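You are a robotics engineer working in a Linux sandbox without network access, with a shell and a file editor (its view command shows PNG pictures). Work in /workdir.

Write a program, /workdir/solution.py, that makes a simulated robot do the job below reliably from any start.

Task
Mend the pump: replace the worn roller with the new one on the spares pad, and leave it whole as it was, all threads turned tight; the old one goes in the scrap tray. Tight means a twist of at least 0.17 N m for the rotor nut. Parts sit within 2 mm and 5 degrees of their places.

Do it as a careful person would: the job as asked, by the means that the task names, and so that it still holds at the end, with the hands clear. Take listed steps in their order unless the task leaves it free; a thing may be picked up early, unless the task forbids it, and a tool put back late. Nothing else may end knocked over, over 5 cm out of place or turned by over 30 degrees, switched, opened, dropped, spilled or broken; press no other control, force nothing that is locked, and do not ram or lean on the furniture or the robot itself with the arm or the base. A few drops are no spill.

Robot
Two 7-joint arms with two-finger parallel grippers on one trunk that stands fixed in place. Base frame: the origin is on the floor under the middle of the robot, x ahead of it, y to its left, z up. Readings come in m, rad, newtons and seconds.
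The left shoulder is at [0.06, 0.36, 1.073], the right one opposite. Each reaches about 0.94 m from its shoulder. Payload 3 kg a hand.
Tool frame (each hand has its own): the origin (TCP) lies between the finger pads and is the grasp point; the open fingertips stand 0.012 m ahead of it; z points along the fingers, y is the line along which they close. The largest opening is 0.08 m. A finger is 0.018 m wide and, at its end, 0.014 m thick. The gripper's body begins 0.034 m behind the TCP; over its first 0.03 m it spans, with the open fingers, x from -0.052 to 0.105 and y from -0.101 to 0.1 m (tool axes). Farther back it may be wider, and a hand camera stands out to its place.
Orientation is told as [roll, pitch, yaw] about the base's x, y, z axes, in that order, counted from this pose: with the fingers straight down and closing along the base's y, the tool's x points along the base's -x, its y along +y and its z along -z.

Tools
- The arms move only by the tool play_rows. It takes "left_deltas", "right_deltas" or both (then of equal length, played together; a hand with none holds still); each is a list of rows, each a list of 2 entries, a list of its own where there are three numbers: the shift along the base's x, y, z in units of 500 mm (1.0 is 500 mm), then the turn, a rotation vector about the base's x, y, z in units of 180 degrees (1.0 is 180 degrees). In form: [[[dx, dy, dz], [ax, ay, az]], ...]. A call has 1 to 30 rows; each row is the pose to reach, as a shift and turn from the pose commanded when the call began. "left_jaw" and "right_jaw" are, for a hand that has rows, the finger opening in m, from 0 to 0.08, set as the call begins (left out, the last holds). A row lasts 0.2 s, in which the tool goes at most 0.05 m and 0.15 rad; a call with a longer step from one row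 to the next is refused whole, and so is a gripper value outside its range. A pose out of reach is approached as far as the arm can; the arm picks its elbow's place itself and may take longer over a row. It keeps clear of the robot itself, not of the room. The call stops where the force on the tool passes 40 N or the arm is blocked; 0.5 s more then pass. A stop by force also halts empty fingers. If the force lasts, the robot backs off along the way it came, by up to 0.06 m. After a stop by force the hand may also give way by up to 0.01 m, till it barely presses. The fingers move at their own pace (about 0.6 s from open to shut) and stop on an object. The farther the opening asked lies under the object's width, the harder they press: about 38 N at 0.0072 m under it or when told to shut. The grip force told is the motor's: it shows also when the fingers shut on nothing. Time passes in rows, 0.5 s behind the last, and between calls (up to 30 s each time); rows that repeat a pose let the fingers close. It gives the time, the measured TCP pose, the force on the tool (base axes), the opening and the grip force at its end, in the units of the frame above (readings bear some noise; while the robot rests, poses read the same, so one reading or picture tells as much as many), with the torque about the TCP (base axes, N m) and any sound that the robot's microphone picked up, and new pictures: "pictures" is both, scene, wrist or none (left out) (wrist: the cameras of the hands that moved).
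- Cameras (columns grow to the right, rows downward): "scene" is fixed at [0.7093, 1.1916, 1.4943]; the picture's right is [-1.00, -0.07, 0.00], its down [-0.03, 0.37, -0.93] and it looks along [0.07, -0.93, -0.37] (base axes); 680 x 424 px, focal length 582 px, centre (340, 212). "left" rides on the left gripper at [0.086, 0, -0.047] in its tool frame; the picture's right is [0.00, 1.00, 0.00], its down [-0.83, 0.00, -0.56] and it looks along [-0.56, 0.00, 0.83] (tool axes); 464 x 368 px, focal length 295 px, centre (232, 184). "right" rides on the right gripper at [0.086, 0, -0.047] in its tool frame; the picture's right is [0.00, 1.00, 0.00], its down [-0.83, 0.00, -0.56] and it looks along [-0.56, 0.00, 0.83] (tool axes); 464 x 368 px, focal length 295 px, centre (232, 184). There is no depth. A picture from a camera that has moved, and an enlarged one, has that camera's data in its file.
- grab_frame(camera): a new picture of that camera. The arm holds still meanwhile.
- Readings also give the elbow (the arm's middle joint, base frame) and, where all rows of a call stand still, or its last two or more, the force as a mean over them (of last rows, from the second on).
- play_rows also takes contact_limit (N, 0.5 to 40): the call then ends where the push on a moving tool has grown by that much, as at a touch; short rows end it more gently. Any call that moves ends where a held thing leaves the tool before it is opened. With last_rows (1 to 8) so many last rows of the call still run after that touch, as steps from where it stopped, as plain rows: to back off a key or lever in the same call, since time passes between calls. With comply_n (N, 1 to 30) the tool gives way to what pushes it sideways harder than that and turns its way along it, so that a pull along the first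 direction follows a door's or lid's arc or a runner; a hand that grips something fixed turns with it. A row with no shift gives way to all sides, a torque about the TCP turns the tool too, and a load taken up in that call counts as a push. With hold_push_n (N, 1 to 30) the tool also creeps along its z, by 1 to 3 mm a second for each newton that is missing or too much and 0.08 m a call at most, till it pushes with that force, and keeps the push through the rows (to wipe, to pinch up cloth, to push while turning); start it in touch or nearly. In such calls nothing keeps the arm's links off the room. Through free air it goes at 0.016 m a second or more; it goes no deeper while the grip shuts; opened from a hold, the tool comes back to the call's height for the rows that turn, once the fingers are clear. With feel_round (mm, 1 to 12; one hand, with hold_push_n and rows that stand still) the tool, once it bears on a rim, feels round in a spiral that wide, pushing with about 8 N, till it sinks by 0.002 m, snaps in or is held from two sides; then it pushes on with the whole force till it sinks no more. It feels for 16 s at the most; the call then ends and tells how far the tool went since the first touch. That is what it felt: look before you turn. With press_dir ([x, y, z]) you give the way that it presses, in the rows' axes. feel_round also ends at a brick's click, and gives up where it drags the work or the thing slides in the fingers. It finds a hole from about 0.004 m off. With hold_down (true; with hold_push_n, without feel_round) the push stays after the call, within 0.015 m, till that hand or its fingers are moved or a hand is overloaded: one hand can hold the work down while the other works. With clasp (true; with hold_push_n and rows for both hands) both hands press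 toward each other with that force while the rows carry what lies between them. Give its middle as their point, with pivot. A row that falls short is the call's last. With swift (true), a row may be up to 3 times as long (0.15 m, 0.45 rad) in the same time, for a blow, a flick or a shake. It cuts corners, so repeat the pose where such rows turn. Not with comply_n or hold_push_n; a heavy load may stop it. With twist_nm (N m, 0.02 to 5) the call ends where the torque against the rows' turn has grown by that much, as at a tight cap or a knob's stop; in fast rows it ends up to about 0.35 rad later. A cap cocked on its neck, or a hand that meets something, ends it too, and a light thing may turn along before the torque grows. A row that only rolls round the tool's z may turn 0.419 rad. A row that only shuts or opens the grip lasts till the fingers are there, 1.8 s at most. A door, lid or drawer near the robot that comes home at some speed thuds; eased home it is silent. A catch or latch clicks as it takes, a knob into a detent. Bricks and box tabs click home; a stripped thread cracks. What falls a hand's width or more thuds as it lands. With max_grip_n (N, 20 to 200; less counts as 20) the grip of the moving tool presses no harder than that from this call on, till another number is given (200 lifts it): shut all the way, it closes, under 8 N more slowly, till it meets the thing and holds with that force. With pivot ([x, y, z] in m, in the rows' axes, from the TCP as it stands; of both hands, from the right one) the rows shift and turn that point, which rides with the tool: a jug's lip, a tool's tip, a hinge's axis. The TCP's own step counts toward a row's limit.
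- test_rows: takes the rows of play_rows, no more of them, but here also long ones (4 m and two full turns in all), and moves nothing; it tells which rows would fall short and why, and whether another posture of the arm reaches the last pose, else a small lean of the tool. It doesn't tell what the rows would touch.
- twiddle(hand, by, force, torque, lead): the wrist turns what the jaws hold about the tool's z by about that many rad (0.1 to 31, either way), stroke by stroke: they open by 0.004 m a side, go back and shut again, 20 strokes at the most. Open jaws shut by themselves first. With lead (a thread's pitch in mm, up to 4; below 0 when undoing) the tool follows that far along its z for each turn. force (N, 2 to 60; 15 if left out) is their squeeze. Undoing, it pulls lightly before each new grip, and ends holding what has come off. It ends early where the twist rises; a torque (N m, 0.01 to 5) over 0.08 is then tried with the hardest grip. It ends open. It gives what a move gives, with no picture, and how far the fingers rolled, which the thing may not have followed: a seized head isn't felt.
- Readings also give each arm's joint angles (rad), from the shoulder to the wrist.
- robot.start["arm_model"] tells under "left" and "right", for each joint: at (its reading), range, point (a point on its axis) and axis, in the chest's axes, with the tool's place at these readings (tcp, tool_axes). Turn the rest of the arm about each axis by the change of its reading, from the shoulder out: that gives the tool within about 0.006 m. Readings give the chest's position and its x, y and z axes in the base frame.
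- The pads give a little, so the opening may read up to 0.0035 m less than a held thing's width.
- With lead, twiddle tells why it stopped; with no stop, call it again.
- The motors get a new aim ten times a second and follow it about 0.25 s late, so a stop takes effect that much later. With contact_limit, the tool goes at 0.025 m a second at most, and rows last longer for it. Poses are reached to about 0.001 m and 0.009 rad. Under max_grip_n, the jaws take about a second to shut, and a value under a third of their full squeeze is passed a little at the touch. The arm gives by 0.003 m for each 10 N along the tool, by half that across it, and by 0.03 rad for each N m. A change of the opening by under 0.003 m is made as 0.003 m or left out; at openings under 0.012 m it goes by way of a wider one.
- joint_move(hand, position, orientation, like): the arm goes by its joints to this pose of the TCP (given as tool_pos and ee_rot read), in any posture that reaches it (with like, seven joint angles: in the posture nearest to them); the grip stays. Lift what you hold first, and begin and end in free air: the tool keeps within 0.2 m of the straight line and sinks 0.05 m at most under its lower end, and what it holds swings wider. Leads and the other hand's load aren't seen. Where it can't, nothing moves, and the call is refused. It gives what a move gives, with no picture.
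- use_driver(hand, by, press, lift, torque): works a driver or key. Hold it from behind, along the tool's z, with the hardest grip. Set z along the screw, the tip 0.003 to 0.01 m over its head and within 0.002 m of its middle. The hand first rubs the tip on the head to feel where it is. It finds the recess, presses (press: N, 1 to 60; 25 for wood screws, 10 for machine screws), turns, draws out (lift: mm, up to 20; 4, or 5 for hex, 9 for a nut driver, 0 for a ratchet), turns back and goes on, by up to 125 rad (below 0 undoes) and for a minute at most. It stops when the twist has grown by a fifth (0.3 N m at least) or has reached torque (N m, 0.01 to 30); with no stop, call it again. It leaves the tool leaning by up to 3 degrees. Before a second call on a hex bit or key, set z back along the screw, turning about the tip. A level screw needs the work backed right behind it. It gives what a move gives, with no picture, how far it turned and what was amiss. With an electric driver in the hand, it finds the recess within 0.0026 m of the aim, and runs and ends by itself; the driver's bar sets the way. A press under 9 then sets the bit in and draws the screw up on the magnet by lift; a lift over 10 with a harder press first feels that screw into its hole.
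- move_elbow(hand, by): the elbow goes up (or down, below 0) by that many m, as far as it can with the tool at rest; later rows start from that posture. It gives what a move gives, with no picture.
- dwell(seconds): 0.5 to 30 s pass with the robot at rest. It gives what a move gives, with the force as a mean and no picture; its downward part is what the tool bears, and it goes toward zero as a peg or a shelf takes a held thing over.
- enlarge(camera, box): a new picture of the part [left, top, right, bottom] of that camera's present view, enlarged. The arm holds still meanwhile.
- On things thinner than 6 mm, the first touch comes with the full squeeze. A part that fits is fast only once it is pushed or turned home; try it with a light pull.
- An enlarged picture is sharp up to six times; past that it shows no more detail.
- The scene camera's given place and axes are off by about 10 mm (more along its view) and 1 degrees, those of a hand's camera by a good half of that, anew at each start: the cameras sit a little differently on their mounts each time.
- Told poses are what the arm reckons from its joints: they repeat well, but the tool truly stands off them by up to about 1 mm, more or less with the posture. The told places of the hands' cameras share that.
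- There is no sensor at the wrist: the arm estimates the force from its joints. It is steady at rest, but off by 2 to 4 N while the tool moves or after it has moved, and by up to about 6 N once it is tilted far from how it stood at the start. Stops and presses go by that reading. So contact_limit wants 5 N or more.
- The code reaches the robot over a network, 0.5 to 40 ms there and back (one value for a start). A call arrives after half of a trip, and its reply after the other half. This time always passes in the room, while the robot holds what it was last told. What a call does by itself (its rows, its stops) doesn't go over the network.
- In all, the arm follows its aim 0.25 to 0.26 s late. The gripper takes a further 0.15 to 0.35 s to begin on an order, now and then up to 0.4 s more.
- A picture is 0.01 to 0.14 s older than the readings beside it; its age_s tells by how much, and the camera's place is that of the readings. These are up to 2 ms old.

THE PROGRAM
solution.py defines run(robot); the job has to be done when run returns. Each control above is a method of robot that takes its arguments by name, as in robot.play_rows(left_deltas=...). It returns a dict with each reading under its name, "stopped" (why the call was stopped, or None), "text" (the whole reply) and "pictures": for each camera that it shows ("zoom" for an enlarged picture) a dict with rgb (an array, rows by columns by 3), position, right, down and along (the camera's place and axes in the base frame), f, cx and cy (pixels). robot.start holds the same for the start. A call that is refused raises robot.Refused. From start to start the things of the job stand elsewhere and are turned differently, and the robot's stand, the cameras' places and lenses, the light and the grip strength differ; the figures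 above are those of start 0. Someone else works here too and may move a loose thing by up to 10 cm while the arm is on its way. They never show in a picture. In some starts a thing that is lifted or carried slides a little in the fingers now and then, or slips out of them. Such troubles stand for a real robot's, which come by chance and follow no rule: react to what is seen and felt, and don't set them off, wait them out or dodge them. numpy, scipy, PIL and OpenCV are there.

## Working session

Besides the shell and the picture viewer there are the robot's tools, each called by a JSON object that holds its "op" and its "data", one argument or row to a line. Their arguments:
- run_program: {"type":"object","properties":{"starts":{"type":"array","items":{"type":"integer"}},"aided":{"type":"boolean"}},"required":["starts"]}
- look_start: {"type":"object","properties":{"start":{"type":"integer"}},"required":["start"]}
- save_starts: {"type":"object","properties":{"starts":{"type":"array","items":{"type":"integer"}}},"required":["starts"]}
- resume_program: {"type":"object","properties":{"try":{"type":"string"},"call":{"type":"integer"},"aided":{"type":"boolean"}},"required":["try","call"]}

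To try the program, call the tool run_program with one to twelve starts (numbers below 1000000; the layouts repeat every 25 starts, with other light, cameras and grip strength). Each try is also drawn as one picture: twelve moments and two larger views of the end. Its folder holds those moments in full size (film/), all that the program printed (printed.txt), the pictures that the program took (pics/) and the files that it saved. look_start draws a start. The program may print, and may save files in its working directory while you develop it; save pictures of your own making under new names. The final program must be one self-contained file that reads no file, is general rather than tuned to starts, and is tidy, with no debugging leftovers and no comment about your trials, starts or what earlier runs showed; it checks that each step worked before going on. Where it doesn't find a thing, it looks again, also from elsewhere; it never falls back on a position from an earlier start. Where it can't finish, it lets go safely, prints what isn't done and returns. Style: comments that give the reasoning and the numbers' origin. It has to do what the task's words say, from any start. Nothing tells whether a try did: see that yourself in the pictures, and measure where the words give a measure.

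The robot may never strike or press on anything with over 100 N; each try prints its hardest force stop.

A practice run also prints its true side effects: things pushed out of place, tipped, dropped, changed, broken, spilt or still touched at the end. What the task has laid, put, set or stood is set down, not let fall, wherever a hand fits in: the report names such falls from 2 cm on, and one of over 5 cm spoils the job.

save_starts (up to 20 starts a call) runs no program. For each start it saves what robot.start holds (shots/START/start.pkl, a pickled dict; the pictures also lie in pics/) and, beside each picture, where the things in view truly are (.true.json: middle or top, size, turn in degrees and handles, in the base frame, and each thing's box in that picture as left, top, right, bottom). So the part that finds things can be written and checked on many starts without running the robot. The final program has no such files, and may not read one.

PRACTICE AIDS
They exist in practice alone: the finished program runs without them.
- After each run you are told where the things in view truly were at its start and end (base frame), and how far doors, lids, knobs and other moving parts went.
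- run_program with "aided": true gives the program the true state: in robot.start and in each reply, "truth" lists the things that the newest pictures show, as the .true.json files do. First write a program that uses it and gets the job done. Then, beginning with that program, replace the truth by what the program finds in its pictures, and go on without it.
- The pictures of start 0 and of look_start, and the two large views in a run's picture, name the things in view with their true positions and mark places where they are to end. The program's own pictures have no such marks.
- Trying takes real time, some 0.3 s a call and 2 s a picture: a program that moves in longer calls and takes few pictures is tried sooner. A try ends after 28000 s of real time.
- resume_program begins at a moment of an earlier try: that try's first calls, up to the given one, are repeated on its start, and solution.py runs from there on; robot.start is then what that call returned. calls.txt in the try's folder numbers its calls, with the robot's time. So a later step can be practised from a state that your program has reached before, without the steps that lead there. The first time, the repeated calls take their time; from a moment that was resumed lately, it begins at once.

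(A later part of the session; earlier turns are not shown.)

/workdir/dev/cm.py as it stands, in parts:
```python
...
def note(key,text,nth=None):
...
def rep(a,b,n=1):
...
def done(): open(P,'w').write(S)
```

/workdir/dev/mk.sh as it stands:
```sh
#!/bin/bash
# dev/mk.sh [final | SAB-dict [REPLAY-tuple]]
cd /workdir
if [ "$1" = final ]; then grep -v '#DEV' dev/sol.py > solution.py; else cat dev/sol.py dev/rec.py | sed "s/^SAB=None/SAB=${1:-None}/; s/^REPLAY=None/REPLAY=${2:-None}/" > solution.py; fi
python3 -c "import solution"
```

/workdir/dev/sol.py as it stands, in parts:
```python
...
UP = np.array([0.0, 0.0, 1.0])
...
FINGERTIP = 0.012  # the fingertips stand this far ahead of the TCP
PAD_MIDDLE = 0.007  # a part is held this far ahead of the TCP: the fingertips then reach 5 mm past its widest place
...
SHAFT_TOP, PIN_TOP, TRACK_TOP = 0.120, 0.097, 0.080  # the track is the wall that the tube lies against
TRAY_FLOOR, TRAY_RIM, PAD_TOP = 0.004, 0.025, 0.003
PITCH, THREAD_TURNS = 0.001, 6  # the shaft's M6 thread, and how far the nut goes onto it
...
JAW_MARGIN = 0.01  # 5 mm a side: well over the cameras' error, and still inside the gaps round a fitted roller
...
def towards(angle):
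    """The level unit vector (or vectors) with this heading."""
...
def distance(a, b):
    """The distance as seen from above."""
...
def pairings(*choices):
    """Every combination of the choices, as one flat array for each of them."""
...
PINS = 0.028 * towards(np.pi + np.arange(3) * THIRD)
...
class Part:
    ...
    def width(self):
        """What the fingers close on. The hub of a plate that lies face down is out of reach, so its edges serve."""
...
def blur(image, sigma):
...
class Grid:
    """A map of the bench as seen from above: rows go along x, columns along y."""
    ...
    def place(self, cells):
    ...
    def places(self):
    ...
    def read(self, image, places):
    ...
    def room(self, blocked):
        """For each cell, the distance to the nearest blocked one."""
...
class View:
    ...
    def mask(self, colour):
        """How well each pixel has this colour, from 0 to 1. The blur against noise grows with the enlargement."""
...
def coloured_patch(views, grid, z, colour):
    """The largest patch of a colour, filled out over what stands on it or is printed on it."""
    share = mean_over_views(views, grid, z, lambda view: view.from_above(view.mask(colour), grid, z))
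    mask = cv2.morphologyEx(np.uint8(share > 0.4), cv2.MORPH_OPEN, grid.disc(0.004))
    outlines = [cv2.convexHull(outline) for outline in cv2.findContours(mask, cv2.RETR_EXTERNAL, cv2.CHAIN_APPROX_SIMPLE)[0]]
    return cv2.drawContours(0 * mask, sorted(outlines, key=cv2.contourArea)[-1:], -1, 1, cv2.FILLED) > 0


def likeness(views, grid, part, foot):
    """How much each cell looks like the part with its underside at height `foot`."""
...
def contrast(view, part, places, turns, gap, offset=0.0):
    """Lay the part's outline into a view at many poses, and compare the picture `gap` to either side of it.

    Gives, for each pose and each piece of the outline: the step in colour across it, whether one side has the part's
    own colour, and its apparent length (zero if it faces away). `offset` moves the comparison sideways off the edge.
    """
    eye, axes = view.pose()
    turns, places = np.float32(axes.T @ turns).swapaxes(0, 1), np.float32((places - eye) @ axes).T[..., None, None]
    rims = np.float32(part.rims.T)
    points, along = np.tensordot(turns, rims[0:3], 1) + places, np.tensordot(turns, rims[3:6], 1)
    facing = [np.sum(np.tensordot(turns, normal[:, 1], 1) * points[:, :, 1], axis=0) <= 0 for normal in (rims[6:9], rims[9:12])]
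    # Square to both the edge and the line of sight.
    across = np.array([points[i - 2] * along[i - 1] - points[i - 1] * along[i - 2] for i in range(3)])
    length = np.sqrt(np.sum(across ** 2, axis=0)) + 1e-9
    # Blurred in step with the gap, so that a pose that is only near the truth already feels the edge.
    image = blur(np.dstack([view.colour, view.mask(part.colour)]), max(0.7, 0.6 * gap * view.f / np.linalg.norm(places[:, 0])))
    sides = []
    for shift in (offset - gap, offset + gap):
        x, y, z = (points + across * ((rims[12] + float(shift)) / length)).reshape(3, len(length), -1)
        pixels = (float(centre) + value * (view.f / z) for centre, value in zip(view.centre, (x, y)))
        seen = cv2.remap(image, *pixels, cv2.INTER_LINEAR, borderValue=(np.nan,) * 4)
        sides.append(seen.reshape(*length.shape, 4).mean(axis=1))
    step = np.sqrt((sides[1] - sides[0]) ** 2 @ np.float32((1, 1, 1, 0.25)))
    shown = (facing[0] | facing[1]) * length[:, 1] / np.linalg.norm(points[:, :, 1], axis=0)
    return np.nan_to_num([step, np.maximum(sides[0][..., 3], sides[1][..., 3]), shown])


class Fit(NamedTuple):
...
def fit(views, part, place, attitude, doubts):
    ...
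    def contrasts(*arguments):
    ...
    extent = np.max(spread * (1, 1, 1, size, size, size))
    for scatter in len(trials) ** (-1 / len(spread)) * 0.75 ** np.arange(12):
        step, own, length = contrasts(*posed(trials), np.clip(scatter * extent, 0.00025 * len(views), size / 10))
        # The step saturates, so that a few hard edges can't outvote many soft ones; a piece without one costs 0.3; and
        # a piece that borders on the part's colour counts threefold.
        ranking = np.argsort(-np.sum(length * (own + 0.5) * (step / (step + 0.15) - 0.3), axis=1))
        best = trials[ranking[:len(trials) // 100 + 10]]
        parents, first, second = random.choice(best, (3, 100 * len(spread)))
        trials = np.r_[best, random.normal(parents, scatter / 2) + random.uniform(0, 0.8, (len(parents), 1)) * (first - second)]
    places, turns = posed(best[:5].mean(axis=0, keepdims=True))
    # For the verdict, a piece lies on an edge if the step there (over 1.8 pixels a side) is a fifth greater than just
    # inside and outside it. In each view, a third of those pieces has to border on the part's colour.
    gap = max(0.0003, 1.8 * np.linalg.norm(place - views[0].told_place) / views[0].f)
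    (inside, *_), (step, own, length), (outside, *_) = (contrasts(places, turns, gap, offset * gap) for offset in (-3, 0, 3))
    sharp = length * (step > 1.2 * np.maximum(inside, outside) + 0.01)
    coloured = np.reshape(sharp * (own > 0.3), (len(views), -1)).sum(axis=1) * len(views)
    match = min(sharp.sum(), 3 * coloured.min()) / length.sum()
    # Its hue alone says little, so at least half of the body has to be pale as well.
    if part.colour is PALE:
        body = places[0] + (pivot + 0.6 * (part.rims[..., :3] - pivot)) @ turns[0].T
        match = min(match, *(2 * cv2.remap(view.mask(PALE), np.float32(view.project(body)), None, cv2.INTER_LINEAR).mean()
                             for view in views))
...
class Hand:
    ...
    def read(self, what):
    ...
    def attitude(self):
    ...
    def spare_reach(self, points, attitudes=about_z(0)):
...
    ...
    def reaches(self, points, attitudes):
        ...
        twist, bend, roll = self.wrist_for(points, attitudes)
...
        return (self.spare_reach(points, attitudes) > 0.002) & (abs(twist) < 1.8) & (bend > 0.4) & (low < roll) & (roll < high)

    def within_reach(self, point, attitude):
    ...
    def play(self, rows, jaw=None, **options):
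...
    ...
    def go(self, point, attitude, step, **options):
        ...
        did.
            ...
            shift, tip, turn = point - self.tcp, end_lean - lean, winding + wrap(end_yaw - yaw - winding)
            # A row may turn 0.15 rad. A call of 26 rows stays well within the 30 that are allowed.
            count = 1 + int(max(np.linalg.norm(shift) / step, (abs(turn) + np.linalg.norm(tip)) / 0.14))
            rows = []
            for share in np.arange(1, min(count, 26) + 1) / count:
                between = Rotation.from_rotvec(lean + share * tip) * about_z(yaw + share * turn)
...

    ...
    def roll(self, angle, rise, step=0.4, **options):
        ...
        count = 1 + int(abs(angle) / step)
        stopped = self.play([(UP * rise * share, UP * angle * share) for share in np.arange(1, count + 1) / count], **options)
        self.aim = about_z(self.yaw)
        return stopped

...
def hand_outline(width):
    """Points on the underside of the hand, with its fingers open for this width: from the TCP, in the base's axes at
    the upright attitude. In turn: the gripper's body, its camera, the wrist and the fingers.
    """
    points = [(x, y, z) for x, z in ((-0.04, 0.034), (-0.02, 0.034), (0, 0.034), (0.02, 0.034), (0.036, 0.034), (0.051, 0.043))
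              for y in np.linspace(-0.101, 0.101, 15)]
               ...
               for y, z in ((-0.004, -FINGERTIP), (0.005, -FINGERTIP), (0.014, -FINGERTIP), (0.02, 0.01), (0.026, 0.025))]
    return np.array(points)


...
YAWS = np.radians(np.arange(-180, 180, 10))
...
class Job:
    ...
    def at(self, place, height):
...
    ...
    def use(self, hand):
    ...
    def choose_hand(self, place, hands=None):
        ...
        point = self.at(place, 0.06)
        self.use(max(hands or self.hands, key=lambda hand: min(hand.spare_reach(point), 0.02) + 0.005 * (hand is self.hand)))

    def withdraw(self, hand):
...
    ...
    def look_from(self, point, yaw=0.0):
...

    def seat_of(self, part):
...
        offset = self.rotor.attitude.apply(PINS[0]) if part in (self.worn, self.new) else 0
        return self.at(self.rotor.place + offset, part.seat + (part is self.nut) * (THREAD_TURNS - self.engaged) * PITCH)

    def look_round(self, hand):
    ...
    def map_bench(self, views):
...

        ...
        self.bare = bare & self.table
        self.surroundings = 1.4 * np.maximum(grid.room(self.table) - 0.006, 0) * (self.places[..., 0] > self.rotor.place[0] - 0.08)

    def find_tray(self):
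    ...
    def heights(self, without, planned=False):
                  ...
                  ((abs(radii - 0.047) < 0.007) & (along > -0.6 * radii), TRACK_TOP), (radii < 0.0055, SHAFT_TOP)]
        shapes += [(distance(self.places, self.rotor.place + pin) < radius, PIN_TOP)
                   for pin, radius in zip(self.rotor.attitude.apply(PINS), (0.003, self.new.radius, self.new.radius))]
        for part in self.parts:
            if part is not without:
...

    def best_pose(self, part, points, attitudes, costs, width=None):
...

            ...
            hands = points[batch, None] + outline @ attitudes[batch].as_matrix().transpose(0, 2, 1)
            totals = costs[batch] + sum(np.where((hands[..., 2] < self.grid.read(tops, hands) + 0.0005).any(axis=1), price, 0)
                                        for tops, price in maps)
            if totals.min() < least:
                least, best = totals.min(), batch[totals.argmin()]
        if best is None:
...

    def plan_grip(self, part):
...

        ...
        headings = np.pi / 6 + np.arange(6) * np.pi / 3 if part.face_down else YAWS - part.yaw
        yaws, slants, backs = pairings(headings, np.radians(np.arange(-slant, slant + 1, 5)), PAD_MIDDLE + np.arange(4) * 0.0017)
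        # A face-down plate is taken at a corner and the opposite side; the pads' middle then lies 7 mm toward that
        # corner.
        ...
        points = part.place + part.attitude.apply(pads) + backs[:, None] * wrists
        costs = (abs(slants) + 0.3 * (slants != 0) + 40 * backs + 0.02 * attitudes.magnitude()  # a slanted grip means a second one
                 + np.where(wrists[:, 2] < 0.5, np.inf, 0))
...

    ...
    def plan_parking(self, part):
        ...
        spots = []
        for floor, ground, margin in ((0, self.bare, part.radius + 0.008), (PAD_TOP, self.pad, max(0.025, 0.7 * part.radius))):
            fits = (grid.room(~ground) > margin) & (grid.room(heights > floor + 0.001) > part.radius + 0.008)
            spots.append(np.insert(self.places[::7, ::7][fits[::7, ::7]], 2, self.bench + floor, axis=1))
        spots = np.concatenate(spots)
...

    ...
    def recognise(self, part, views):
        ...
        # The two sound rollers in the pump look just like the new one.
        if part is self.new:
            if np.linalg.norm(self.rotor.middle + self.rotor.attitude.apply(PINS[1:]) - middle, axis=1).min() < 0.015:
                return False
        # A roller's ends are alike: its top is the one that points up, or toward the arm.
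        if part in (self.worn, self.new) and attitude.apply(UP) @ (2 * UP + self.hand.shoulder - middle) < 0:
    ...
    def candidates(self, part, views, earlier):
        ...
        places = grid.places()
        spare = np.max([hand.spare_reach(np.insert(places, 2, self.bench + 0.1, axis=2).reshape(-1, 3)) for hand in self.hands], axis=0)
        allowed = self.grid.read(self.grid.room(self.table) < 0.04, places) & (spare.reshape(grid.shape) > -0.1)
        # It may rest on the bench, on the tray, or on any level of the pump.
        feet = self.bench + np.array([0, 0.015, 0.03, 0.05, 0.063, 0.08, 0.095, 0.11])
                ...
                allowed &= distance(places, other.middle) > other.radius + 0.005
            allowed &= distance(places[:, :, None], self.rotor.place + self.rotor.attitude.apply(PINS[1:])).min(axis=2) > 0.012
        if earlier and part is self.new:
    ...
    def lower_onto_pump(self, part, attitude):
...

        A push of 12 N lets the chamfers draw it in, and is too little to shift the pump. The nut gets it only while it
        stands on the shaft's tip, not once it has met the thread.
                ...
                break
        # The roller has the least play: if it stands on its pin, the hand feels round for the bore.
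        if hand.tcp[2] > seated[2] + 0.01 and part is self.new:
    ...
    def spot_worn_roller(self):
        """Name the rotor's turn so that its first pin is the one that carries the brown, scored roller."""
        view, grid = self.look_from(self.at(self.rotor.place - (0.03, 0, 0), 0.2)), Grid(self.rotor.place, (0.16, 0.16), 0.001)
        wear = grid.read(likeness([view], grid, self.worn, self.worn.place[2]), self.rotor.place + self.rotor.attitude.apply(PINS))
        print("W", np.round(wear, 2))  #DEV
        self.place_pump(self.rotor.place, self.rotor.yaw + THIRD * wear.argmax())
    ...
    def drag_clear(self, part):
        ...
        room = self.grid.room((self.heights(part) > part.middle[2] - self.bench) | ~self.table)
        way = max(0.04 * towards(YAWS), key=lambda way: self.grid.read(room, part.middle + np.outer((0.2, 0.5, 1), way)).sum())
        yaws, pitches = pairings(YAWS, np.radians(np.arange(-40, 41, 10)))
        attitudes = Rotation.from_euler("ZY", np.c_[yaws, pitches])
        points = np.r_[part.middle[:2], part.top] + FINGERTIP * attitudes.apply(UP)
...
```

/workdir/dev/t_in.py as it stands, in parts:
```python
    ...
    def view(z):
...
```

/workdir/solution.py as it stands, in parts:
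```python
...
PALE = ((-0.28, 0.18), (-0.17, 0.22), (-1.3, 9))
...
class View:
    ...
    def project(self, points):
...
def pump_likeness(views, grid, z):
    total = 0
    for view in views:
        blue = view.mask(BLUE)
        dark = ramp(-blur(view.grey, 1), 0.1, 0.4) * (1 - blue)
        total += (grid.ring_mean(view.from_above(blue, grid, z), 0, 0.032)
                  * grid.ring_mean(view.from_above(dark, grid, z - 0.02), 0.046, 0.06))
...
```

```bash
cd /workdir; python3 - <<'E'
exec(open('/workdir/dev/cm.py').read())
rep('''    outlines = [cv2.convexHull(outline) for outline in cv2.findContours(mask, cv2.RETR_EXTERNAL, cv2.CHAIN_APPROX_SIMPLE)[0]]
    return cv2.drawContours(0 * mask, sorted(outlines, key=cv2.contourArea)[-1:], -1, 1, cv2.FILLED) > 0
''','''    outlines, _ = cv2.findContours(mask, cv2.RETR_EXTERNAL, cv2.CHAIN_APPROX_SIMPLE)
    largest = sorted(map(cv2.convexHull, outlines), key=cv2.contourArea)[-1:]
    return cv2.drawContours(0 * mask, largest, -1, 1, cv2.FILLED) > 0
''')
rep('''<= 0 for normal in (rims[6:9], rims[9:12])]''','''<= 0
              for normal in (rims[6:9], rims[9:12])]''')
rep('''    image = blur(np.dstack([view.colour, view.mask(part.colour)]), max(0.7, 0.6 * gap * view.f / np.linalg.norm(places[:, 0])))
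''','''    gap_in_pixels = gap * view.f / np.linalg.norm(places[:, 0])
    image = blur(np.dstack([view.colour, view.mask(part.colour)]), max(0.7, 0.6 * gap_in_pixels))
''')
rep('''        trials = np.r_[best, random.normal(parents, scatter / 2) + random.uniform(0, 0.8, (len(parents), 1)) * (first - second)]
''','''        children = random.normal(parents, scatter / 2) + random.uniform(0, 0.8, (len(parents), 1)) * (first - second)
        trials = np.r_[best, children]
''')
rep('''    (inside, *_), (step, own, length), (outside, *_) = (contrasts(places, turns, gap, offset * gap) for offset in (-3, 0, 3))
''','''    step, own, length = contrasts(places, turns, gap)
    inside, outside = (contrasts(places, turns, gap, offset * gap)[0] for offset in (-3, 3))
''')
rep('''        return (self.spare_reach(points, attitudes) > 0.002) & (abs(twist) < 1.8) & (bend > 0.4) & (low < roll) & (roll < high)
''','''        easy = (abs(twist) < 1.8) & (bend > 0.4) & (low < roll) & (roll < high)
        return easy & (self.spare_reach(points, attitudes) > 0.002)
''')
rep('''        stopped = self.play([(UP * rise * share, UP * angle * share) for share in np.arange(1, count + 1) / count], **options)
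''','''        rows = [(UP * rise * share, UP * angle * share) for share in np.arange(1, count + 1) / count]
        stopped = self.play(rows, **options)
''')
i=S.index('    points = [(x, y, z) for x, z in ((-0.04, 0.034)'); j=S.index('    return np.array(points)\n')
S=S[:i]+'''    body = [(x, y, z) for x, z in ((-0.04, 0.034), (-0.02, 0.034), (0, 0.034), (0.02, 0.034), (0.036, 0.034),
                                   (0.051, 0.043)) for y in np.linspace(-0.101, 0.101, 15)]
    camera = [(x, y, z) for x, z in ((-0.055, 0.035), (-0.07, 0.036), (-0.085, 0.044), (-0.099, 0.052), (-0.118, 0.09))
              for y in (-0.03, -0.01, 0.01, 0.03)]
    wrist = [0.055 * towards(angle) + z * UP for angle in np.arange(8) * np.pi / 4 for z in np.linspace(0.08, 0.24, 5)]
    finger = ((-0.004, -FINGERTIP), (0.005, -FINGERTIP), (0.014, -FINGERTIP), (0.02, 0.01), (0.026, 0.025))
    fingers = [(x, side * ((width + JAW_MARGIN) / 2 + y), z)
               for x in (-0.009, 0, 0.009) for side in (1, -1) for y, z in finger]
    return np.array(body + camera + wrist + fingers)
'''+S[j+len('    return np.array(points)\n'):]
i=S.index('    """Points on the underside of the hand'); j=S.index('    body = [')
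S=S[:i]+'''    """Points on the underside of the upright hand, from its TCP, with the fingers open for this width.

    The spans are those of the gripper's description; the tapers of the fingers and the camera are measured on it.
    """
'''+S[j:]
rep('''        self.use(max(hands or self.hands, key=lambda hand: min(hand.spare_reach(point), 0.02) + 0.005 * (hand is self.hand)))
''','''        self.use(max(hands or self.hands,
                     key=lambda hand: min(hand.spare_reach(point), 0.02) + 0.005 * (hand is self.hand)))
''')
rep('''        self.surroundings = 1.4 * np.maximum(grid.room(self.table) - 0.006, 0) * (self.places[..., 0] > self.rotor.place[0] - 0.08)
''','''        behind = self.places[..., 0] > self.rotor.place[0] - 0.08
        self.surroundings = 1.4 * np.maximum(grid.room(self.table) - 0.006, 0) * behind
''')
rep('''            totals = costs[batch] + sum(np.where((hands[..., 2] < self.grid.read(tops, hands) + 0.0005).any(axis=1), price, 0)
                                        for tops, price in maps)
''','''            totals = costs[batch]
            for tops, price in maps:
                totals[(hands[..., 2] < self.grid.read(tops, hands) + 0.0005).any(axis=1)] += price
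''')
rep('''        yaws, slants, backs = pairings(headings, np.radians(np.arange(-slant, slant + 1, 5)), PAD_MIDDLE + np.arange(4) * 0.0017)
''','''        depths = PAD_MIDDLE + np.arange(4) * 0.0017  # in a tight place, the very fingertips will do
        yaws, slants, backs = pairings(headings, np.radians(np.arange(-slant, slant + 1, 5)), depths)
''')
rep('''  # a slanted grip means a second one''','')
note('costs = (abs(slants) + 0.3',"Any slant means a second grip later, and the hand may lean 60 degrees at most.")
rep('''        for floor, ground, margin in ((0, self.bare, part.radius + 0.008), (PAD_TOP, self.pad, max(0.025, 0.7 * part.radius))):
''','''        for floor, ground, margin in ((0, self.bare, part.radius + 0.008),
                                      (PAD_TOP, self.pad, max(0.025, 0.7 * part.radius))):
''')
rep('''        spare = np.max([hand.spare_reach(np.insert(places, 2, self.bench + 0.1, axis=2).reshape(-1, 3)) for hand in self.hands], axis=0)
        allowed = self.grid.read(self.grid.room(self.table) < 0.04, places) & (spare.reshape(grid.shape) > -0.1)
''','''        above = np.insert(places, 2, self.bench + 0.1, axis=2).reshape(-1, 3)
        spare = np.max([hand.spare_reach(above) for hand in self.hands], axis=0).reshape(grid.shape)
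        allowed = self.grid.read(self.grid.room(self.table) < 0.04, places) & (spare > -0.1)
''')
rep('''self.rotor.place + self.rotor.attitude.apply(PINS[1:])).min(axis=2) > 0.012''','''self.pins()[1:]).min(axis=2) > 0.012''')
rep('''        view, grid = self.look_from(self.at(self.rotor.place - (0.03, 0, 0), 0.2)), Grid(self.rotor.place, (0.16, 0.16), 0.001)
        wear = grid.read(likeness([view], grid, self.worn, self.worn.place[2]), self.rotor.place + self.rotor.attitude.apply(PINS))
''','''        view = self.look_from(self.at(self.rotor.place - (0.03, 0, 0), 0.2))
        grid = Grid(self.rotor.place, (0.16, 0.16), 0.001)
        wear = grid.read(likeness([view], grid, self.worn, self.worn.place[2]), self.pins())
''')
rep('''        shapes += [(distance(self.places, self.rotor.place + pin) < radius, PIN_TOP)
                   for pin, radius in zip(self.rotor.attitude.apply(PINS), (0.003, self.new.radius, self.new.radius))]
''','''        shapes += [(distance(self.places, pin) < radius, PIN_TOP)
                   for pin, radius in zip(self.pins(), (0.003, self.new.radius, self.new.radius))]
''')
rep('''        if part is self.new:
            if np.linalg.norm(self.rotor.middle + self.rotor.attitude.apply(PINS[1:]) - middle, axis=1).min() < 0.015:
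                return False
''','''        if part is self.new and np.linalg.norm(self.pins()[1:] + UP * part.height / 2 - middle, axis=1).min() < 0.015:
            return False
''')
rep('''    def seat_of(self, part):''','''    def pins(self):
        """The feet of the rotor's pins, the worn roller's first."""
        return self.rotor.place + self.rotor.attitude.apply(PINS)

    def seat_of(self, part):''')
rep('''        offset = self.rotor.attitude.apply(PINS[0]) if part in (self.worn, self.new) else 0
        return self.at(self.rotor.place + offset, part.seat + (part is self.nut) * (THREAD_TURNS - self.engaged) * PITCH)
''','''        if part in (self.worn, self.new):
            return self.at(self.pins()[0], part.seat)
        return self.at(self.rotor.place, part.seat + (part is self.nut) * (THREAD_TURNS - self.engaged) * PITCH)
''')
rep('''        way = max(0.04 * towards(YAWS), key=lambda way: self.grid.read(room, part.middle + np.outer((0.2, 0.5, 1), way)).sum())
''','''        way = max(0.04 * towards(YAWS),
                  key=lambda way: self.grid.read(room, part.middle + np.outer((0.2, 0.5, 1), way)).sum())
''')
rep('min(count, 26)','min(count, 30)')
rep('A row may turn 0.15 rad. A call of 26 rows stays well within the 30 that are allowed.','A row may turn 0.15 rad, and a call may have 30 rows.')
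rep('The roller has the least play: if it stands on its pin, the hand feels round for the bore.',"If the roller still stands on top of its pin, the hand feels round for the bore.")
i=S.index('        A push of 12 N lets'); j=S.index('        """',i)
S=S[:i]+'''        A push of 12 N lets the chamfers draw it in. The nut gets that only while it stands on the shaft's tip, not
        once it has met the thread. A part that stops over 1 cm short has missed.
'''+S[j:]
done()
E
awk 'length>121 && !/#DEV/ {print FNR": "$0}' dev/sol.py | cut -c1-160; dev/mk.sh final; python3 -m pyflakes solution.py 2>&1 | head; grep -n "class Hand" solution.py; wc solution.py
```

```text
114:     return np.c_[points, np.cross(UP, outward), end, outward if convex else end, np.zeros(len(points))].reshape(-1, 4, 13)
562:         match = min(match, *(2 * cv2.remap(view.mask(PALE), np.float32(view.project(body)), None, cv2.INTER_LINEAR).mean()
797:         self.grid = self.places = self.tray = self.pad = self.table = self.bare = self.surroundings = None  # see map_bench
952:                 views = [self.look_from(self.at(middle + (-0.06, aside, 0), 0.22)) for aside in (0, self.hand.side * 0.06)]
1200:         scores = np.array([score * (allowed & (score > 0.2) & (foot < floor + 0.02)) for score, foot in zip(scores, feet)])
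1345:         meeting, facing = self.at((self.rotor.place[0] - 0.15, 0), 0.32), Rotation.from_euler("x", -giver.side * np.pi / 2)
python3.13: No module named pyflakes
569:class Hand:
 1641 10889 87348 solution.py
```

```bash
cd /workdir; python3 - <<'E'
exec(open('/workdir/dev/cm.py').read())
rep('''    return np.c_[points, np.cross(UP, outward), end, outward if convex else end, np.zeros(len(points))].reshape(-1, 4, 13)
''','''    rows = np.c_[points, np.cross(UP, outward), end, outward if convex else end, np.zeros(len(points))]
    return rows.reshape(-1, 4, 13)
''')
rep('''        match = min(match, *(2 * cv2.remap(view.mask(PALE), np.float32(view.project(body)), None, cv2.INTER_LINEAR).mean()
                             for view in views))
''','''        for view in views:
            pale = cv2.remap(view.mask(PALE), np.float32(view.project(body)), None, cv2.INTER_LINEAR)
            match = min(match, 2 * pale.mean())
''')
rep('''        self.grid = self.places = self.tray = self.pad = self.table = self.bare = self.surroundings = None  # see map_bench
''','''        self.grid = self.places = None  # the map's cells; its layers follow, see map_bench
        self.tray = self.pad = self.table = self.bare = self.surroundings = None
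''')
rep('''                views = [self.look_from(self.at(middle + (-0.06, aside, 0), 0.22)) for aside in (0, self.hand.side * 0.06)]
''','''                views = [self.look_from(self.at(middle + (-0.06, self.hand.side * aside, 0), 0.22))
                         for aside in (0, 0.06)]
''')
rep('''        scores = np.array([score * (allowed & (score > 0.2) & (foot < floor + 0.02)) for score, foot in zip(scores, feet)])
''','''        scores = np.array([score * (allowed & (score > 0.2) & (foot < floor + 0.02))
                           for score, foot in zip(scores, feet)])
''')
rep('''        meeting, facing = self.at((self.rotor.place[0] - 0.15, 0), 0.32), Rotation.from_euler("x", -giver.side * np.pi / 2)
''','''        meeting = self.at((self.rotor.place[0] - 0.15, 0), 0.32)  # between the shoulders, well above everything
        facing = Rotation.from_euler("x", -giver.side * np.pi / 2)
''')
done()
E
dev/mk.sh final; sed -n '569,1010p' solution.py
```

```text
# ---------------------------------------------------------------- one arm

class Hand:
    """One arm: its readings, its reach, its moves and its camera."""

    def __init__(self, robot, name):
        self.robot, self.name, self.reading = robot, name, robot.start
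        self.side = 1 if name == "left" else -1
        model = robot.start["arm_model"][name]
        self.shoulder = np.add(robot.start["chest position"], model["point"][0])
        self.rest = self.shoulder + (0.39, self.side * 0.09, 0.15)  # high, and out of the other arm's way
        self.roll_sign = np.sign(model["axis"][6][2])  # from the last joint's angle to a turn about the vertical
        self.roll_range = np.sort(self.roll_sign * np.array(model["range"][6]))
        self.aim = self.attitude  # the attitude last asked for
        self.camera = Camera()
        self.trued = False  # whether the camera has been checked against the hand's own axis
        self.holding = None
        self.heard = ""
        self.whole_view = self.whole_attitude = self.whole_tcp = None  # the last whole picture, and the pose it was from

    def read(self, what):
        return np.array(self.reading[f"{self.name}_{what}"])

    @property
    def tcp(self):
        return self.read("tool_pos")

    @property
    def attitude(self):
        return Rotation.from_euler("xyz", self.read("ee_rot"))

    @property
    def yaw(self):
        return lean_and_yaw(self.attitude)[1]

    @property
    def wrist_roll(self):
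        return self.roll_sign * self.read("joint angles")[6]

    @property
    def wound_up(self):
        """Whether the arm has left its plain posture (elbow up, wrist bent down), on which the estimates below rest.

        In that posture the joints that turn the links about their own axes stay under about 1 rad.
        """
        joints = self.read("joint angles")
        return abs(joints[[0, 2, 4]]).max() > 1.4 or joints[5] < 0.1

    def spare_reach(self, points, attitudes=about_z(0)):
        """How much farther the arm could stretch with the hand at these poses; below zero they are out of reach."""
        along, across = np.split(attitudes.inv().apply(points - self.shoulder)[..., ::-1], [1], axis=-1)
        return ARM_LENGTH - np.hypot(along[..., 0] + HAND_LENGTH, np.linalg.norm(across, axis=-1) - WRIST_OFFSET)

    def wrist_for(self, points, attitudes):
        """About the three angles that the wrist takes at these poses: the forearm's twist, the bend and the roll."""
        x, y, z = (points + attitudes.apply(UP * HAND_LENGTH) - self.shoulder).T
        # A straight-line stand-in for the elbow's triangle: the forearm is steeper for a nearer or lower wrist.
        slope = 0.4 + 3 * self.spare_reach(points, attitudes) - 1.8 * z
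        forearm = Rotation.from_euler("ZY", np.stack([np.arctan2(y, x), -np.arctan2(1, slope)], axis=-1))
        twist, bend, roll = (forearm.inv() * attitudes).as_euler("ZYZ").T
        return twist, bend, self.roll_range.mean() + wrap(roll - self.roll_range.mean())

    def reaches(self, points, attitudes):
        """Whether the arm takes these poses easily. Near a straight wrist (no bend) it would have to swing about."""
        twist, bend, roll = self.wrist_for(points, attitudes)
        low, high = self.roll_range + (0.35, -0.35)  # the estimate of the roll is good to about that
        easy = (abs(twist) < 1.8) & (bend > 0.4) & (low < roll) & (roll < high)
        return easy & (self.spare_reach(points, attitudes) > 0.002)

    def within_reach(self, point, attitude):
        """The attitude, leant toward the shoulder as little as will bring the point into reach."""
        axis = np.cross(point - self.shoulder, UP)
        for lean in np.arange(0, 0.9, 0.01):
            leant = Rotation.from_rotvec(lean * axis / np.linalg.norm(axis)) * attitude
            if self.spare_reach(point, leant) > 0:
                return leant
        raise Mishap("a place is out of the arm's reach")

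    def play(self, rows, jaw=None, **options):
        """Play rows of (shift, rotation vector), and watch the load. Returns why the call stopped, if it did."""
        options[f"{self.name}_deltas"] = [[list(shift / 0.5), list(turn / np.pi)] for shift, turn in rows]
        if jaw is not None:
            options[f"{self.name}_jaw"] = jaw
        self.reading = self.robot.play_rows(**options)
        self.heard += str(self.reading.get("heard"))
        stopped = self.reading["stopped"] or ""
        # The pads give by 3.5 mm at most; a much smaller opening means that the fingers are empty.
        if self.holding and ("left the tool" in stopped or self.read("finger_gap") < self.holding.width - 0.008):
            raise Slipped(f"the {self.holding.name} slipped out of the fingers")
        return stopped

    def go(self, point, attitude, step, **options):
        """Go straight to a pose in rows of at most `step`; no attitude keeps the last. Returns why it stopped, if it
        did.
        """
        self.aim = self.aim if attitude is None else attitude
        end = self.within_reach(point, self.aim)
        end_lean, end_yaw = lean_and_yaw(end)
        twist, _, roll = self.wrist_for(point, end)
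        for _ in range(8):
            lean, yaw = lean_and_yaw(self.attitude)
            # The wrist has less than a full turn, so the hand turns the way round that leaves it in its range. A small
            # correction always takes the short way.
            winding = twist + roll - self.roll_sign * self.read("joint angles")[[4, 6]].sum()
            winding *= (end * self.attitude.inv()).magnitude() > 0.3
            shift, tip, turn = point - self.tcp, end_lean - lean, winding + wrap(end_yaw - yaw - winding)
            # A row may turn 0.15 rad, and a call may have 30 rows.
            count = 1 + int(max(np.linalg.norm(shift) / step, (abs(turn) + np.linalg.norm(tip)) / 0.14))
            rows = []
            for share in np.arange(1, min(count, 30) + 1) / count:
                between = Rotation.from_rotvec(lean + share * tip) * about_z(yaw + share * turn)
                rows.append((share * shift, (between * self.attitude.inv()).as_rotvec()))
            stopped = self.play(rows, **options)
            if stopped or len(rows) == count:
                return stopped
        return "the arm makes no headway"

    def move(self, point, attitude=None, jaw=None, **options):
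        """Go through free air: at 0.2 m/s, or half as fast with a load."""
        stopped = self.go(point, attitude, 0.02 if self.holding else 0.04, jaw=jaw, **options)
        if stopped:
            raise Bumped(stopped)

    def settle(self, point, attitude=None):
        """Come to a pose as exactly as the arm can. It lands within about 1 mm, and a repeat mostly halves that."""
        for _ in range(3):
            self.move(point, attitude, contact_limit=12)
            if np.linalg.norm(self.tcp - point) < 0.0005:
                break
        if np.linalg.norm(self.tcp - point) > 0.002 or (self.attitude * self.aim.inv()).magnitude() > 0.06:
            raise Bumped("the arm fell short of its pose")

    def feel_to(self, point, force=7):
        """Creep toward a point until something is touched, and tell whether it was. 7 N is just over the force's error.
        """
        return bool(self.go(point, None, 0.0015, contact_limit=force))

    def shift(self, rise, count=1, **options):
        return self.play([(UP * rise * (i + 1) / count, 0 * UP) for i in range(count)], **options)

    def press(self, force, **options):
        """Push along the fingers with this force for 1.6 s."""
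        self.shift(0, 8, hold_push_n=force, **options)

    def set_jaws(self, opening):
        self.shift(0, 2, jaw=opening)

    def roll(self, angle, rise, step=0.4, **options):
        """Turn about the vertical while rising evenly. A row that only rolls may turn 0.419 rad."""
        count = 1 + int(abs(angle) / step)
        rows = [(UP * rise * share, UP * angle * share) for share in np.arange(1, count + 1) / count]
        stopped = self.play(rows, **options)
        self.aim = about_z(self.yaw)
        return stopped

    def look(self):
        self.whole_view = View(self.robot.grab_frame(camera=self.name)["pictures"][self.name], self.camera)
        self.whole_attitude, self.whole_tcp = self.attitude, self.tcp
        return self.whole_view

    def look_at(self, point, radius):
        """An enlarged picture of what lies within the radius of a point, at up to the six times that are sharp.

        The camera rides with the hand, so the last whole picture tells where the point shows now.
        """
        point = self.whole_tcp + (self.whole_attitude * self.attitude.inv()).apply(point - self.tcp)
        view = self.whole_view
        size = np.array(view.rgb.shape[1::-1])
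        share = np.clip(2 * view.f * radius / np.linalg.norm(point - view.told_place) / size[1], 1 / 6, 0.9)
        corner = np.clip(view.project(point) - share * size / 2, 0, (1 - share) * size)
        box = [int(edge) for edge in (*corner, *(corner + share * size))]
        return View(self.robot.enlarge(camera=self.name, box=box)["pictures"]["zoom"], self.camera)


def hand_outline(width):
    """Points on the underside of the upright hand, from its TCP, with the fingers open for this width.

    The spans are those of the gripper's description; the tapers of the fingers and the camera are measured on it.
    """
    body = [(x, y, z) for x, z in ((-0.04, 0.034), (-0.02, 0.034), (0, 0.034), (0.02, 0.034), (0.036, 0.034),
                                   (0.051, 0.043)) for y in np.linspace(-0.101, 0.101, 15)]
    camera = [(x, y, z) for x, z in ((-0.055, 0.035), (-0.07, 0.036), (-0.085, 0.044), (-0.099, 0.052), (-0.118, 0.09))
              for y in (-0.03, -0.01, 0.01, 0.03)]
    wrist = [0.055 * towards(angle) + z * UP for angle in np.arange(8) * np.pi / 4 for z in np.linspace(0.08, 0.24, 5)]
    finger = ((-0.004, -FINGERTIP), (0.005, -FINGERTIP), (0.014, -FINGERTIP), (0.02, 0.01), (0.026, 0.025))
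    fingers = [(x, side * ((width + JAW_MARGIN) / 2 + y), z)
               for x in (-0.009, 0, 0.009) for side in (1, -1) for y, z in finger]
    return np.array(body + camera + wrist + fingers)


# ---------------------------------------------------------------- the job

YAWS = np.radians(np.arange(-180, 180, 10))
# Views of a hand's half of the bench: (ahead of the pump, out to the hand's side, height, the hand's turn). Two low
# ones half a turn apart fix the camera's shift against the hand's axis; the others fix its turn and cover the bench.
SURVEY = [(-0.09, 0.30, 0.26, 0), (-0.03, 0.32, 0.11, -2.35), (-0.03, 0.32, 0.11, 0.8), (-0.03, 0.26, 0.21, 1.2),
          (-0.03, 0.26, 0.21, -1.2), (-0.03, 0.26, 0.21, 0), (0.0, 0.14, 0.28, 0), (-0.11, 0.08, 0.26, 0)]


class Job:
    """The pump, its parts and the bench as they are known, and the steps of the repair."""

    def __init__(self, robot):
        self.robot = robot
        self.hands = [Hand(robot, "left"), Hand(robot, "right")]
        self.hand = self.grip = None  # the hand at work (the other rests), and how it holds its part
        self.pump_hand = None  # the hand that last measured the pump: its errors cancel only if it also does the fitting
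        self.stray = None  # a part that lies where it fell or stuck, and has to be parked before the job goes on
        self.lost = None  # a part whose place is not known
        self.bench = USUAL_BENCH
        # Grip heights keep the fingertips off what lies below: the guard's top, the plate under the nut, the plate's
        # own face round its hub, and the track beside a roller.
        self.guard = Part("guard", KNOB_RIMS, radius=0.063, height=0.104, seat=0.050, entry=TRACK_TOP,
                          diameter=0.028, grip_height=0.097, colour=BLACK, blob=(0.093, (0, 0.011), (0.026, 0.032)))
        self.nut = Part("rotor nut", NUT_RIMS, radius=0.0125, height=0.014, seat=0.107, entry=SHAFT_TOP, tumbles=True,
                        diameter=0.025, grip_height=0.014, colour=BRASS, blob=(0.012, (0.005, 0.011), (0.017, 0.023)))
        self.plate = Part("rotor plate", PLATE_RIMS, radius=0.041, height=0.016, seat=0.091, entry=SHAFT_TOP, keyed=True,
                          diameter=0.026, grip_height=0.019, colour=BLUE, blob=(0.005, (0, 0.026), (0.044, 0.052)))
        roller = dict(rims=ROLLER_RIMS, radius=0.0105, height=0.028, seat=0.063, entry=PIN_TOP, tumbles=True,
                      diameter=0.021, grip_height=0.027)
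        self.worn = Part("worn roller", colour=BROWN, blob=(0.018, (0, 0.009), (0.022, 0.028)), **roller)
        self.new = Part("new roller", colour=PALE, blob=(0.029, (0.005, 0.009), (0, 0.002), (0.012, 0.017)), **roller)
        self.rotor = Part("rotor", ROTOR_RIMS, radius=0.039, height=0.034, seat=0.063, keyed=True,
                          colour=PALE, blob=(0.008, (0, 0.032), (0.046, 0.058)))
        self.parts = [self.guard, self.nut, self.plate, self.worn, self.new]
        self.fitted = [self.worn, self.plate, self.nut, self.guard]
        self.engaged = THREAD_TURNS  # how many turns the nut is on its thread
        self.bumps = []  # poses at which the hand met something
        self.missed_at = np.zeros(3)  # where the last look before a grip last failed
        self.origin = self.first_views = None  # the pump's place and the views of the first look round
        self.grid = self.places = None  # the map's cells; its layers follow, see map_bench
        self.tray = self.pad = self.table = self.bare = self.surroundings = None

    # ------------------------------------------------------------ getting about

    def at(self, place, height):
        """The point at this height above the bench."""
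        return np.r_[place[:2], self.bench + height]

    def use(self, hand):
        if self.hand not in (None, hand):
            self.withdraw(self.hand)
        self.hand = hand

    def pump_hands(self):
        """The hands that reach over the pump with 1 cm to spare, or else the one that comes nearest to that."""
        spare = [hand.spare_reach(self.at(self.rotor.place, 0.16)) for hand in self.hands]
        return [hand for hand, reach in zip(self.hands, spare) if reach >= min(max(spare), 0.01)]

    def choose_hand(self, place, hands=None):
        """Work with the hand that reaches a place best. Where both do, the one at work stays."""
        point = self.at(place, 0.06)
        self.use(max(hands or self.hands,
                     key=lambda hand: min(hand.spare_reach(point), 0.02) + 0.005 * (hand is self.hand)))

    def withdraw(self, hand):
        """Take a hand up over everything and back to its rest, and into the plain posture if it has left that."""
        hand.move(np.r_[hand.tcp[:2], max(hand.tcp[2], self.bench + 0.2)])
        hand.move(hand.rest, about_z(0), jaw=None if hand.holding else 0.08)
        if hand.wound_up:
            with suppress(self.robot.Refused):
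                hand.reading = self.robot.joint_move(hand=hand.name, position=list(hand.rest), orientation=[0, 0, 0],
                                                     like=list(self.robot.start[f"{hand.name}_joint angles"]))

    def safe_level(self):
        """The lowest height of the TCP at which the hand and its load pass everything by 14 mm."""
        held = self.hand.holding
        tallest = max([self.bench + SHAFT_TOP + (self.lost.height if self.lost else 0)]
                      + [part.top for part in self.parts if part is not held])
        hanging = held.grip_height + (0 if self.grip.straight else held.radius / 2) if held else 0
        return tallest + 0.014 + max(hanging, FINGERTIP + 0.005)

    def rise(self):
        if self.hand.tcp[2] < self.safe_level() - 0.003:
            self.hand.move(np.r_[self.hand.tcp[:2], self.safe_level()])

    def travel(self, point, attitude, jaw=None):
        """Go up, across and, ready for a touch, down."""
        self.rise()
        if self.hand.wound_up:
            self.withdraw(self.hand)
        self.hand.move(np.r_[point[:2], max(point[2], self.safe_level())], attitude, jaw)
        if distance(self.hand.tcp, point) > 0.02:
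            raise Bumped("the arm fell short of its pose")
        if point[2] < self.safe_level():
            self.hand.move(point, contact_limit=12)

    def look_from(self, point, yaw=0.0):
        self.travel(point, about_z(yaw), jaw=0.08)
        return self.hand.look()

    # ------------------------------------------------------------ the first look round

    def find_pump(self):
        """Find the pump roughly in the first pictures, or else in others from farther out."""
        grid, level = Grid((0.7, 0), (0.7, 1.3), 0.004), self.bench + self.plate.seat
        views = [View(self.robot.start["pictures"][hand.name], hand.camera) for hand in self.hands]
        for aside in (0.2, 0.4, None):
            for view in views:
                view.camera.balance([view])
            score = pump_likeness(views, grid, level)
            # The score is a product of two shares, each of which is well over a quarter at the pump.
            if score.max() > 0.07:
                return self.place_pump(grid.peak(score), 0.0)
            if aside is None:
                raise Stuck("the pump is not in sight")
            for hand in self.hands:
                hand.move(self.at((0.58, hand.side * aside), 0.35), about_z(0))
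            views = [hand.look() for hand in self.hands]

    def place_pump(self, middle, yaw):
        self.rotor.place, self.rotor.attitude = self.at(middle, self.rotor.seat), about_z(yaw)
        for part in self.fitted:
            part.place, part.attitude = self.seat_of(part), self.rotor.attitude

    def pins(self):
        """The feet of the rotor's pins, the worn roller's first."""
        return self.rotor.place + self.rotor.attitude.apply(PINS)

    def seat_of(self, part):
        """Where the part's underside belongs in the pump. The nut stands higher by the turns that it is undone."""
        if part in (self.worn, self.new):
            return self.at(self.pins()[0], part.seat)
        return self.at(self.rotor.place, part.seat + (part is self.nut) * (THREAD_TURNS - self.engaged) * PITCH)

    def look_round(self, hand):
        self.use(hand)
        return [self.look_from(self.at(self.origin + (ahead, hand.side * aside, 0), height), hand.side * yaw)
                for ahead, aside, height, yaw in SURVEY]

    def survey(self):
        """Find the pump, calibrate the cameras, map the bench, feel its height and choose where to park the parts."""
        self.find_pump()
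        self.origin = pump = self.rotor.place
        # The hand that is nearer to the pump looks last, and so is there to begin.
        self.hands.sort(key=lambda hand: hand.spare_reach(pump))
        self.hand = self.hands[1]
        self.first_views = {hand: self.look_round(hand) for hand in self.hands}
        for hand, views in self.first_views.items():
            hand.camera.balance(views)

        def calibrate_both():
            for hand, views in self.first_views.items():
                if not calibrate(views, Grid(pump + (0, hand.side * 0.22, 0), (0.42, 0.52), 0.001), self.bench):
                    raise Stuck(f"the {hand.name} camera shows too little of the bench to be calibrated")

        calibrate_both()
        views, near = sum(self.first_views.values(), []), Grid(pump, (0.2, 0.2), 0.002)
        self.place_pump(near.peak(pump_likeness(views, near, self.bench + self.plate.seat + 0.005)), 0.0)
        self.map_bench(views)
        self.measure_pump(true_up=False)
        # The knob's top gives the bench's height to a fraction of a millimetre, and with that the calibration is done
        # again.
        self.bench = self.gauge(self.guard, 0.025) - self.guard.seat - self.guard.height
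        calibrate_both()
        self.place_pump(self.rotor.place, 0.0)
        # A first idea of the new roller's place, to keep the parked parts away from it; it is looked for again when
        # needed.
        self.new.place = next(iter(self.candidates(self.new, views, {})), self.at(pump, 0))
        for part in (self.guard, self.plate, self.nut):
            part.spot = self.plan_parking(part)[0]

    def map_bench(self, views):
        """Mark the tray, the pad, the bare bench, and the table: the stretch of bench that is safe to work over.

        Beyond the table, except toward the robot, something may stand, such as the leaning leaflet. It is taken to rise
        as steeply as that does (1.4 to 1) from the table's border.
        """
        self.grid = grid = Grid(self.rotor.place + (0.03, 0, 0), (0.56, 1.1), 0.0012)
        self.places = grid.places()
        self.tray = coloured_patch(views, grid, self.bench + 0.6 * TRAY_RIM, RED)
        self.pad = coloured_patch(views, grid, self.bench + PAD_TOP, GREEN)
        bare = bare_bench(views, grid, self.bench)
        known = bare | self.tray | self.pad | (np.abs(self.places - self.rotor.place[:2]).max(axis=2) < 0.1)
        self.table = grid.room(~(cv2.morphologyEx(np.uint8(known), cv2.MORPH_CLOSE, grid.disc(0.025)) > 0)) > 0.012
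        self.bare = bare & self.table
        behind = self.places[..., 0] > self.rotor.place[0] - 0.08
        self.surroundings = 1.4 * np.maximum(grid.room(self.table) - 0.006, 0) * behind

    def find_tray(self):
        """Look at the tray from close by until it is where it was expected: someone may move it."""
        for _ in range(4):
            if self.tray.any():
                middle = self.tray_middle()
                self.choose_hand(middle)
                views = [self.look_from(self.at(middle + (-0.06, self.hand.side * aside, 0), 0.22))
                         for aside in (0, 0.06)]
            else:
                middle, views = None, self.look_round(self.hands[0]) + self.look_round(self.hands[1])
            self.tray = coloured_patch(views, self.grid, self.bench + 0.6 * TRAY_RIM, RED)
            self.tray &= self.tray.sum() * self.grid.cell ** 2 > 0.002  # a fifth of its 0.09 x 0.11 m
            if middle is not None and self.tray.any() and distance(middle, self.tray_middle()) < 0.015:
                return
        raise Stuck("the scrap tray is not to be found")

    def tray_middle(self):
        return self.at(np.mean(self.places[self.tray], axis=0), TRAY_FLOOR)

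    # ------------------------------------------------------------ room for the hand

    def heights(self, without, planned=False):
        """A map of how high things stand on the bench, without one part; `planned` adds the parts' parking spots."""
        tray = self.tray * np.where(self.grid.room(~self.tray) < 0.008, TRAY_RIM, TRAY_FLOOR)
        squared = about_z(wrap(self.rotor.yaw, THIRD)).as_matrix()[:2, :2]
        along, across = np.moveaxis((self.places - self.rotor.place[:2]) @ squared, 2, 0)
        radii = np.hypot(along, across)
        # The pump: its base, the rotor's disc, the hose barbs, the track (open in front) and the shaft; then pins and
        # rollers.
        shapes = [((abs(along) < 0.075) & (abs(across) < 0.075), self.guard.seat), (radii < 0.06, self.rotor.seat),
                  ((abs(along + 0.08) < 0.011) & (abs(abs(across) - 0.043) < 0.008), 0.04),
                  ((abs(radii - 0.047) < 0.007) & (along > -0.6 * radii), TRACK_TOP), (radii < 0.0055, SHAFT_TOP)]
        shapes += [(distance(self.places, pin) < radius, PIN_TOP)
                   for pin, radius in zip(self.pins(), (0.003, self.new.radius, self.new.radius))]
        for part in self.parts:
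            if part is not without:
                radius = max(part.radius, distance(part.place, part.middle) + 0.5 * part.radius)
                shapes.append((distance(self.places, part.middle) < radius, part.top - self.bench))
                if planned and part.spot is not None:
                    shapes.append((distance(self.places, part.spot) < part.radius, part.height + PAD_TOP))
        return np.max([self.surroundings, tray, self.pad * PAD_TOP] + [inside * top for inside, top in shapes], axis=0)

    def best_pose(self, part, points, attitudes, costs, width=None):
        """The index of the cheapest pose that the arm reaches and at which the hand is clear, also when stood off.

        Under 2 mm of clearance rules a pose out, and less than 16 mm costs extra. So does a pose like one that met
        something.
        """
        costs = np.where(self.hand.reaches(points, attitudes), costs, np.inf)
        for point, attitude in self.bumps:
            alike = abs((attitude.inv() * attitudes).as_matrix()[:, 1, 1]) > 0.8
            costs += 0.6 * (alike & (np.linalg.norm(points - point, axis=1) < 0.06))
        heights, outline = self.heights(part), hand_outline(width or part.width)
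        outline = np.r_[outline, outline + UP * STAND_OFF]
        maps = [(self.bench + self.grid.swell(heights, margin), price)
                for margin, price in ((0.002, np.inf), (0.005, 0.2), (0.009, 0.1), (0.016, 0.1))]
        least, best = np.inf, None
        # Clearance only adds to the cost, so the dearer poses need no check once a cheap one is found.
        for batch in np.array_split(np.argsort(costs), 1 + len(costs) // 1000):
            if costs[batch[0]] >= least:
                break
            hands = points[batch, None] + outline @ attitudes[batch].as_matrix().transpose(0, 2, 1)
            totals = costs[batch]
```

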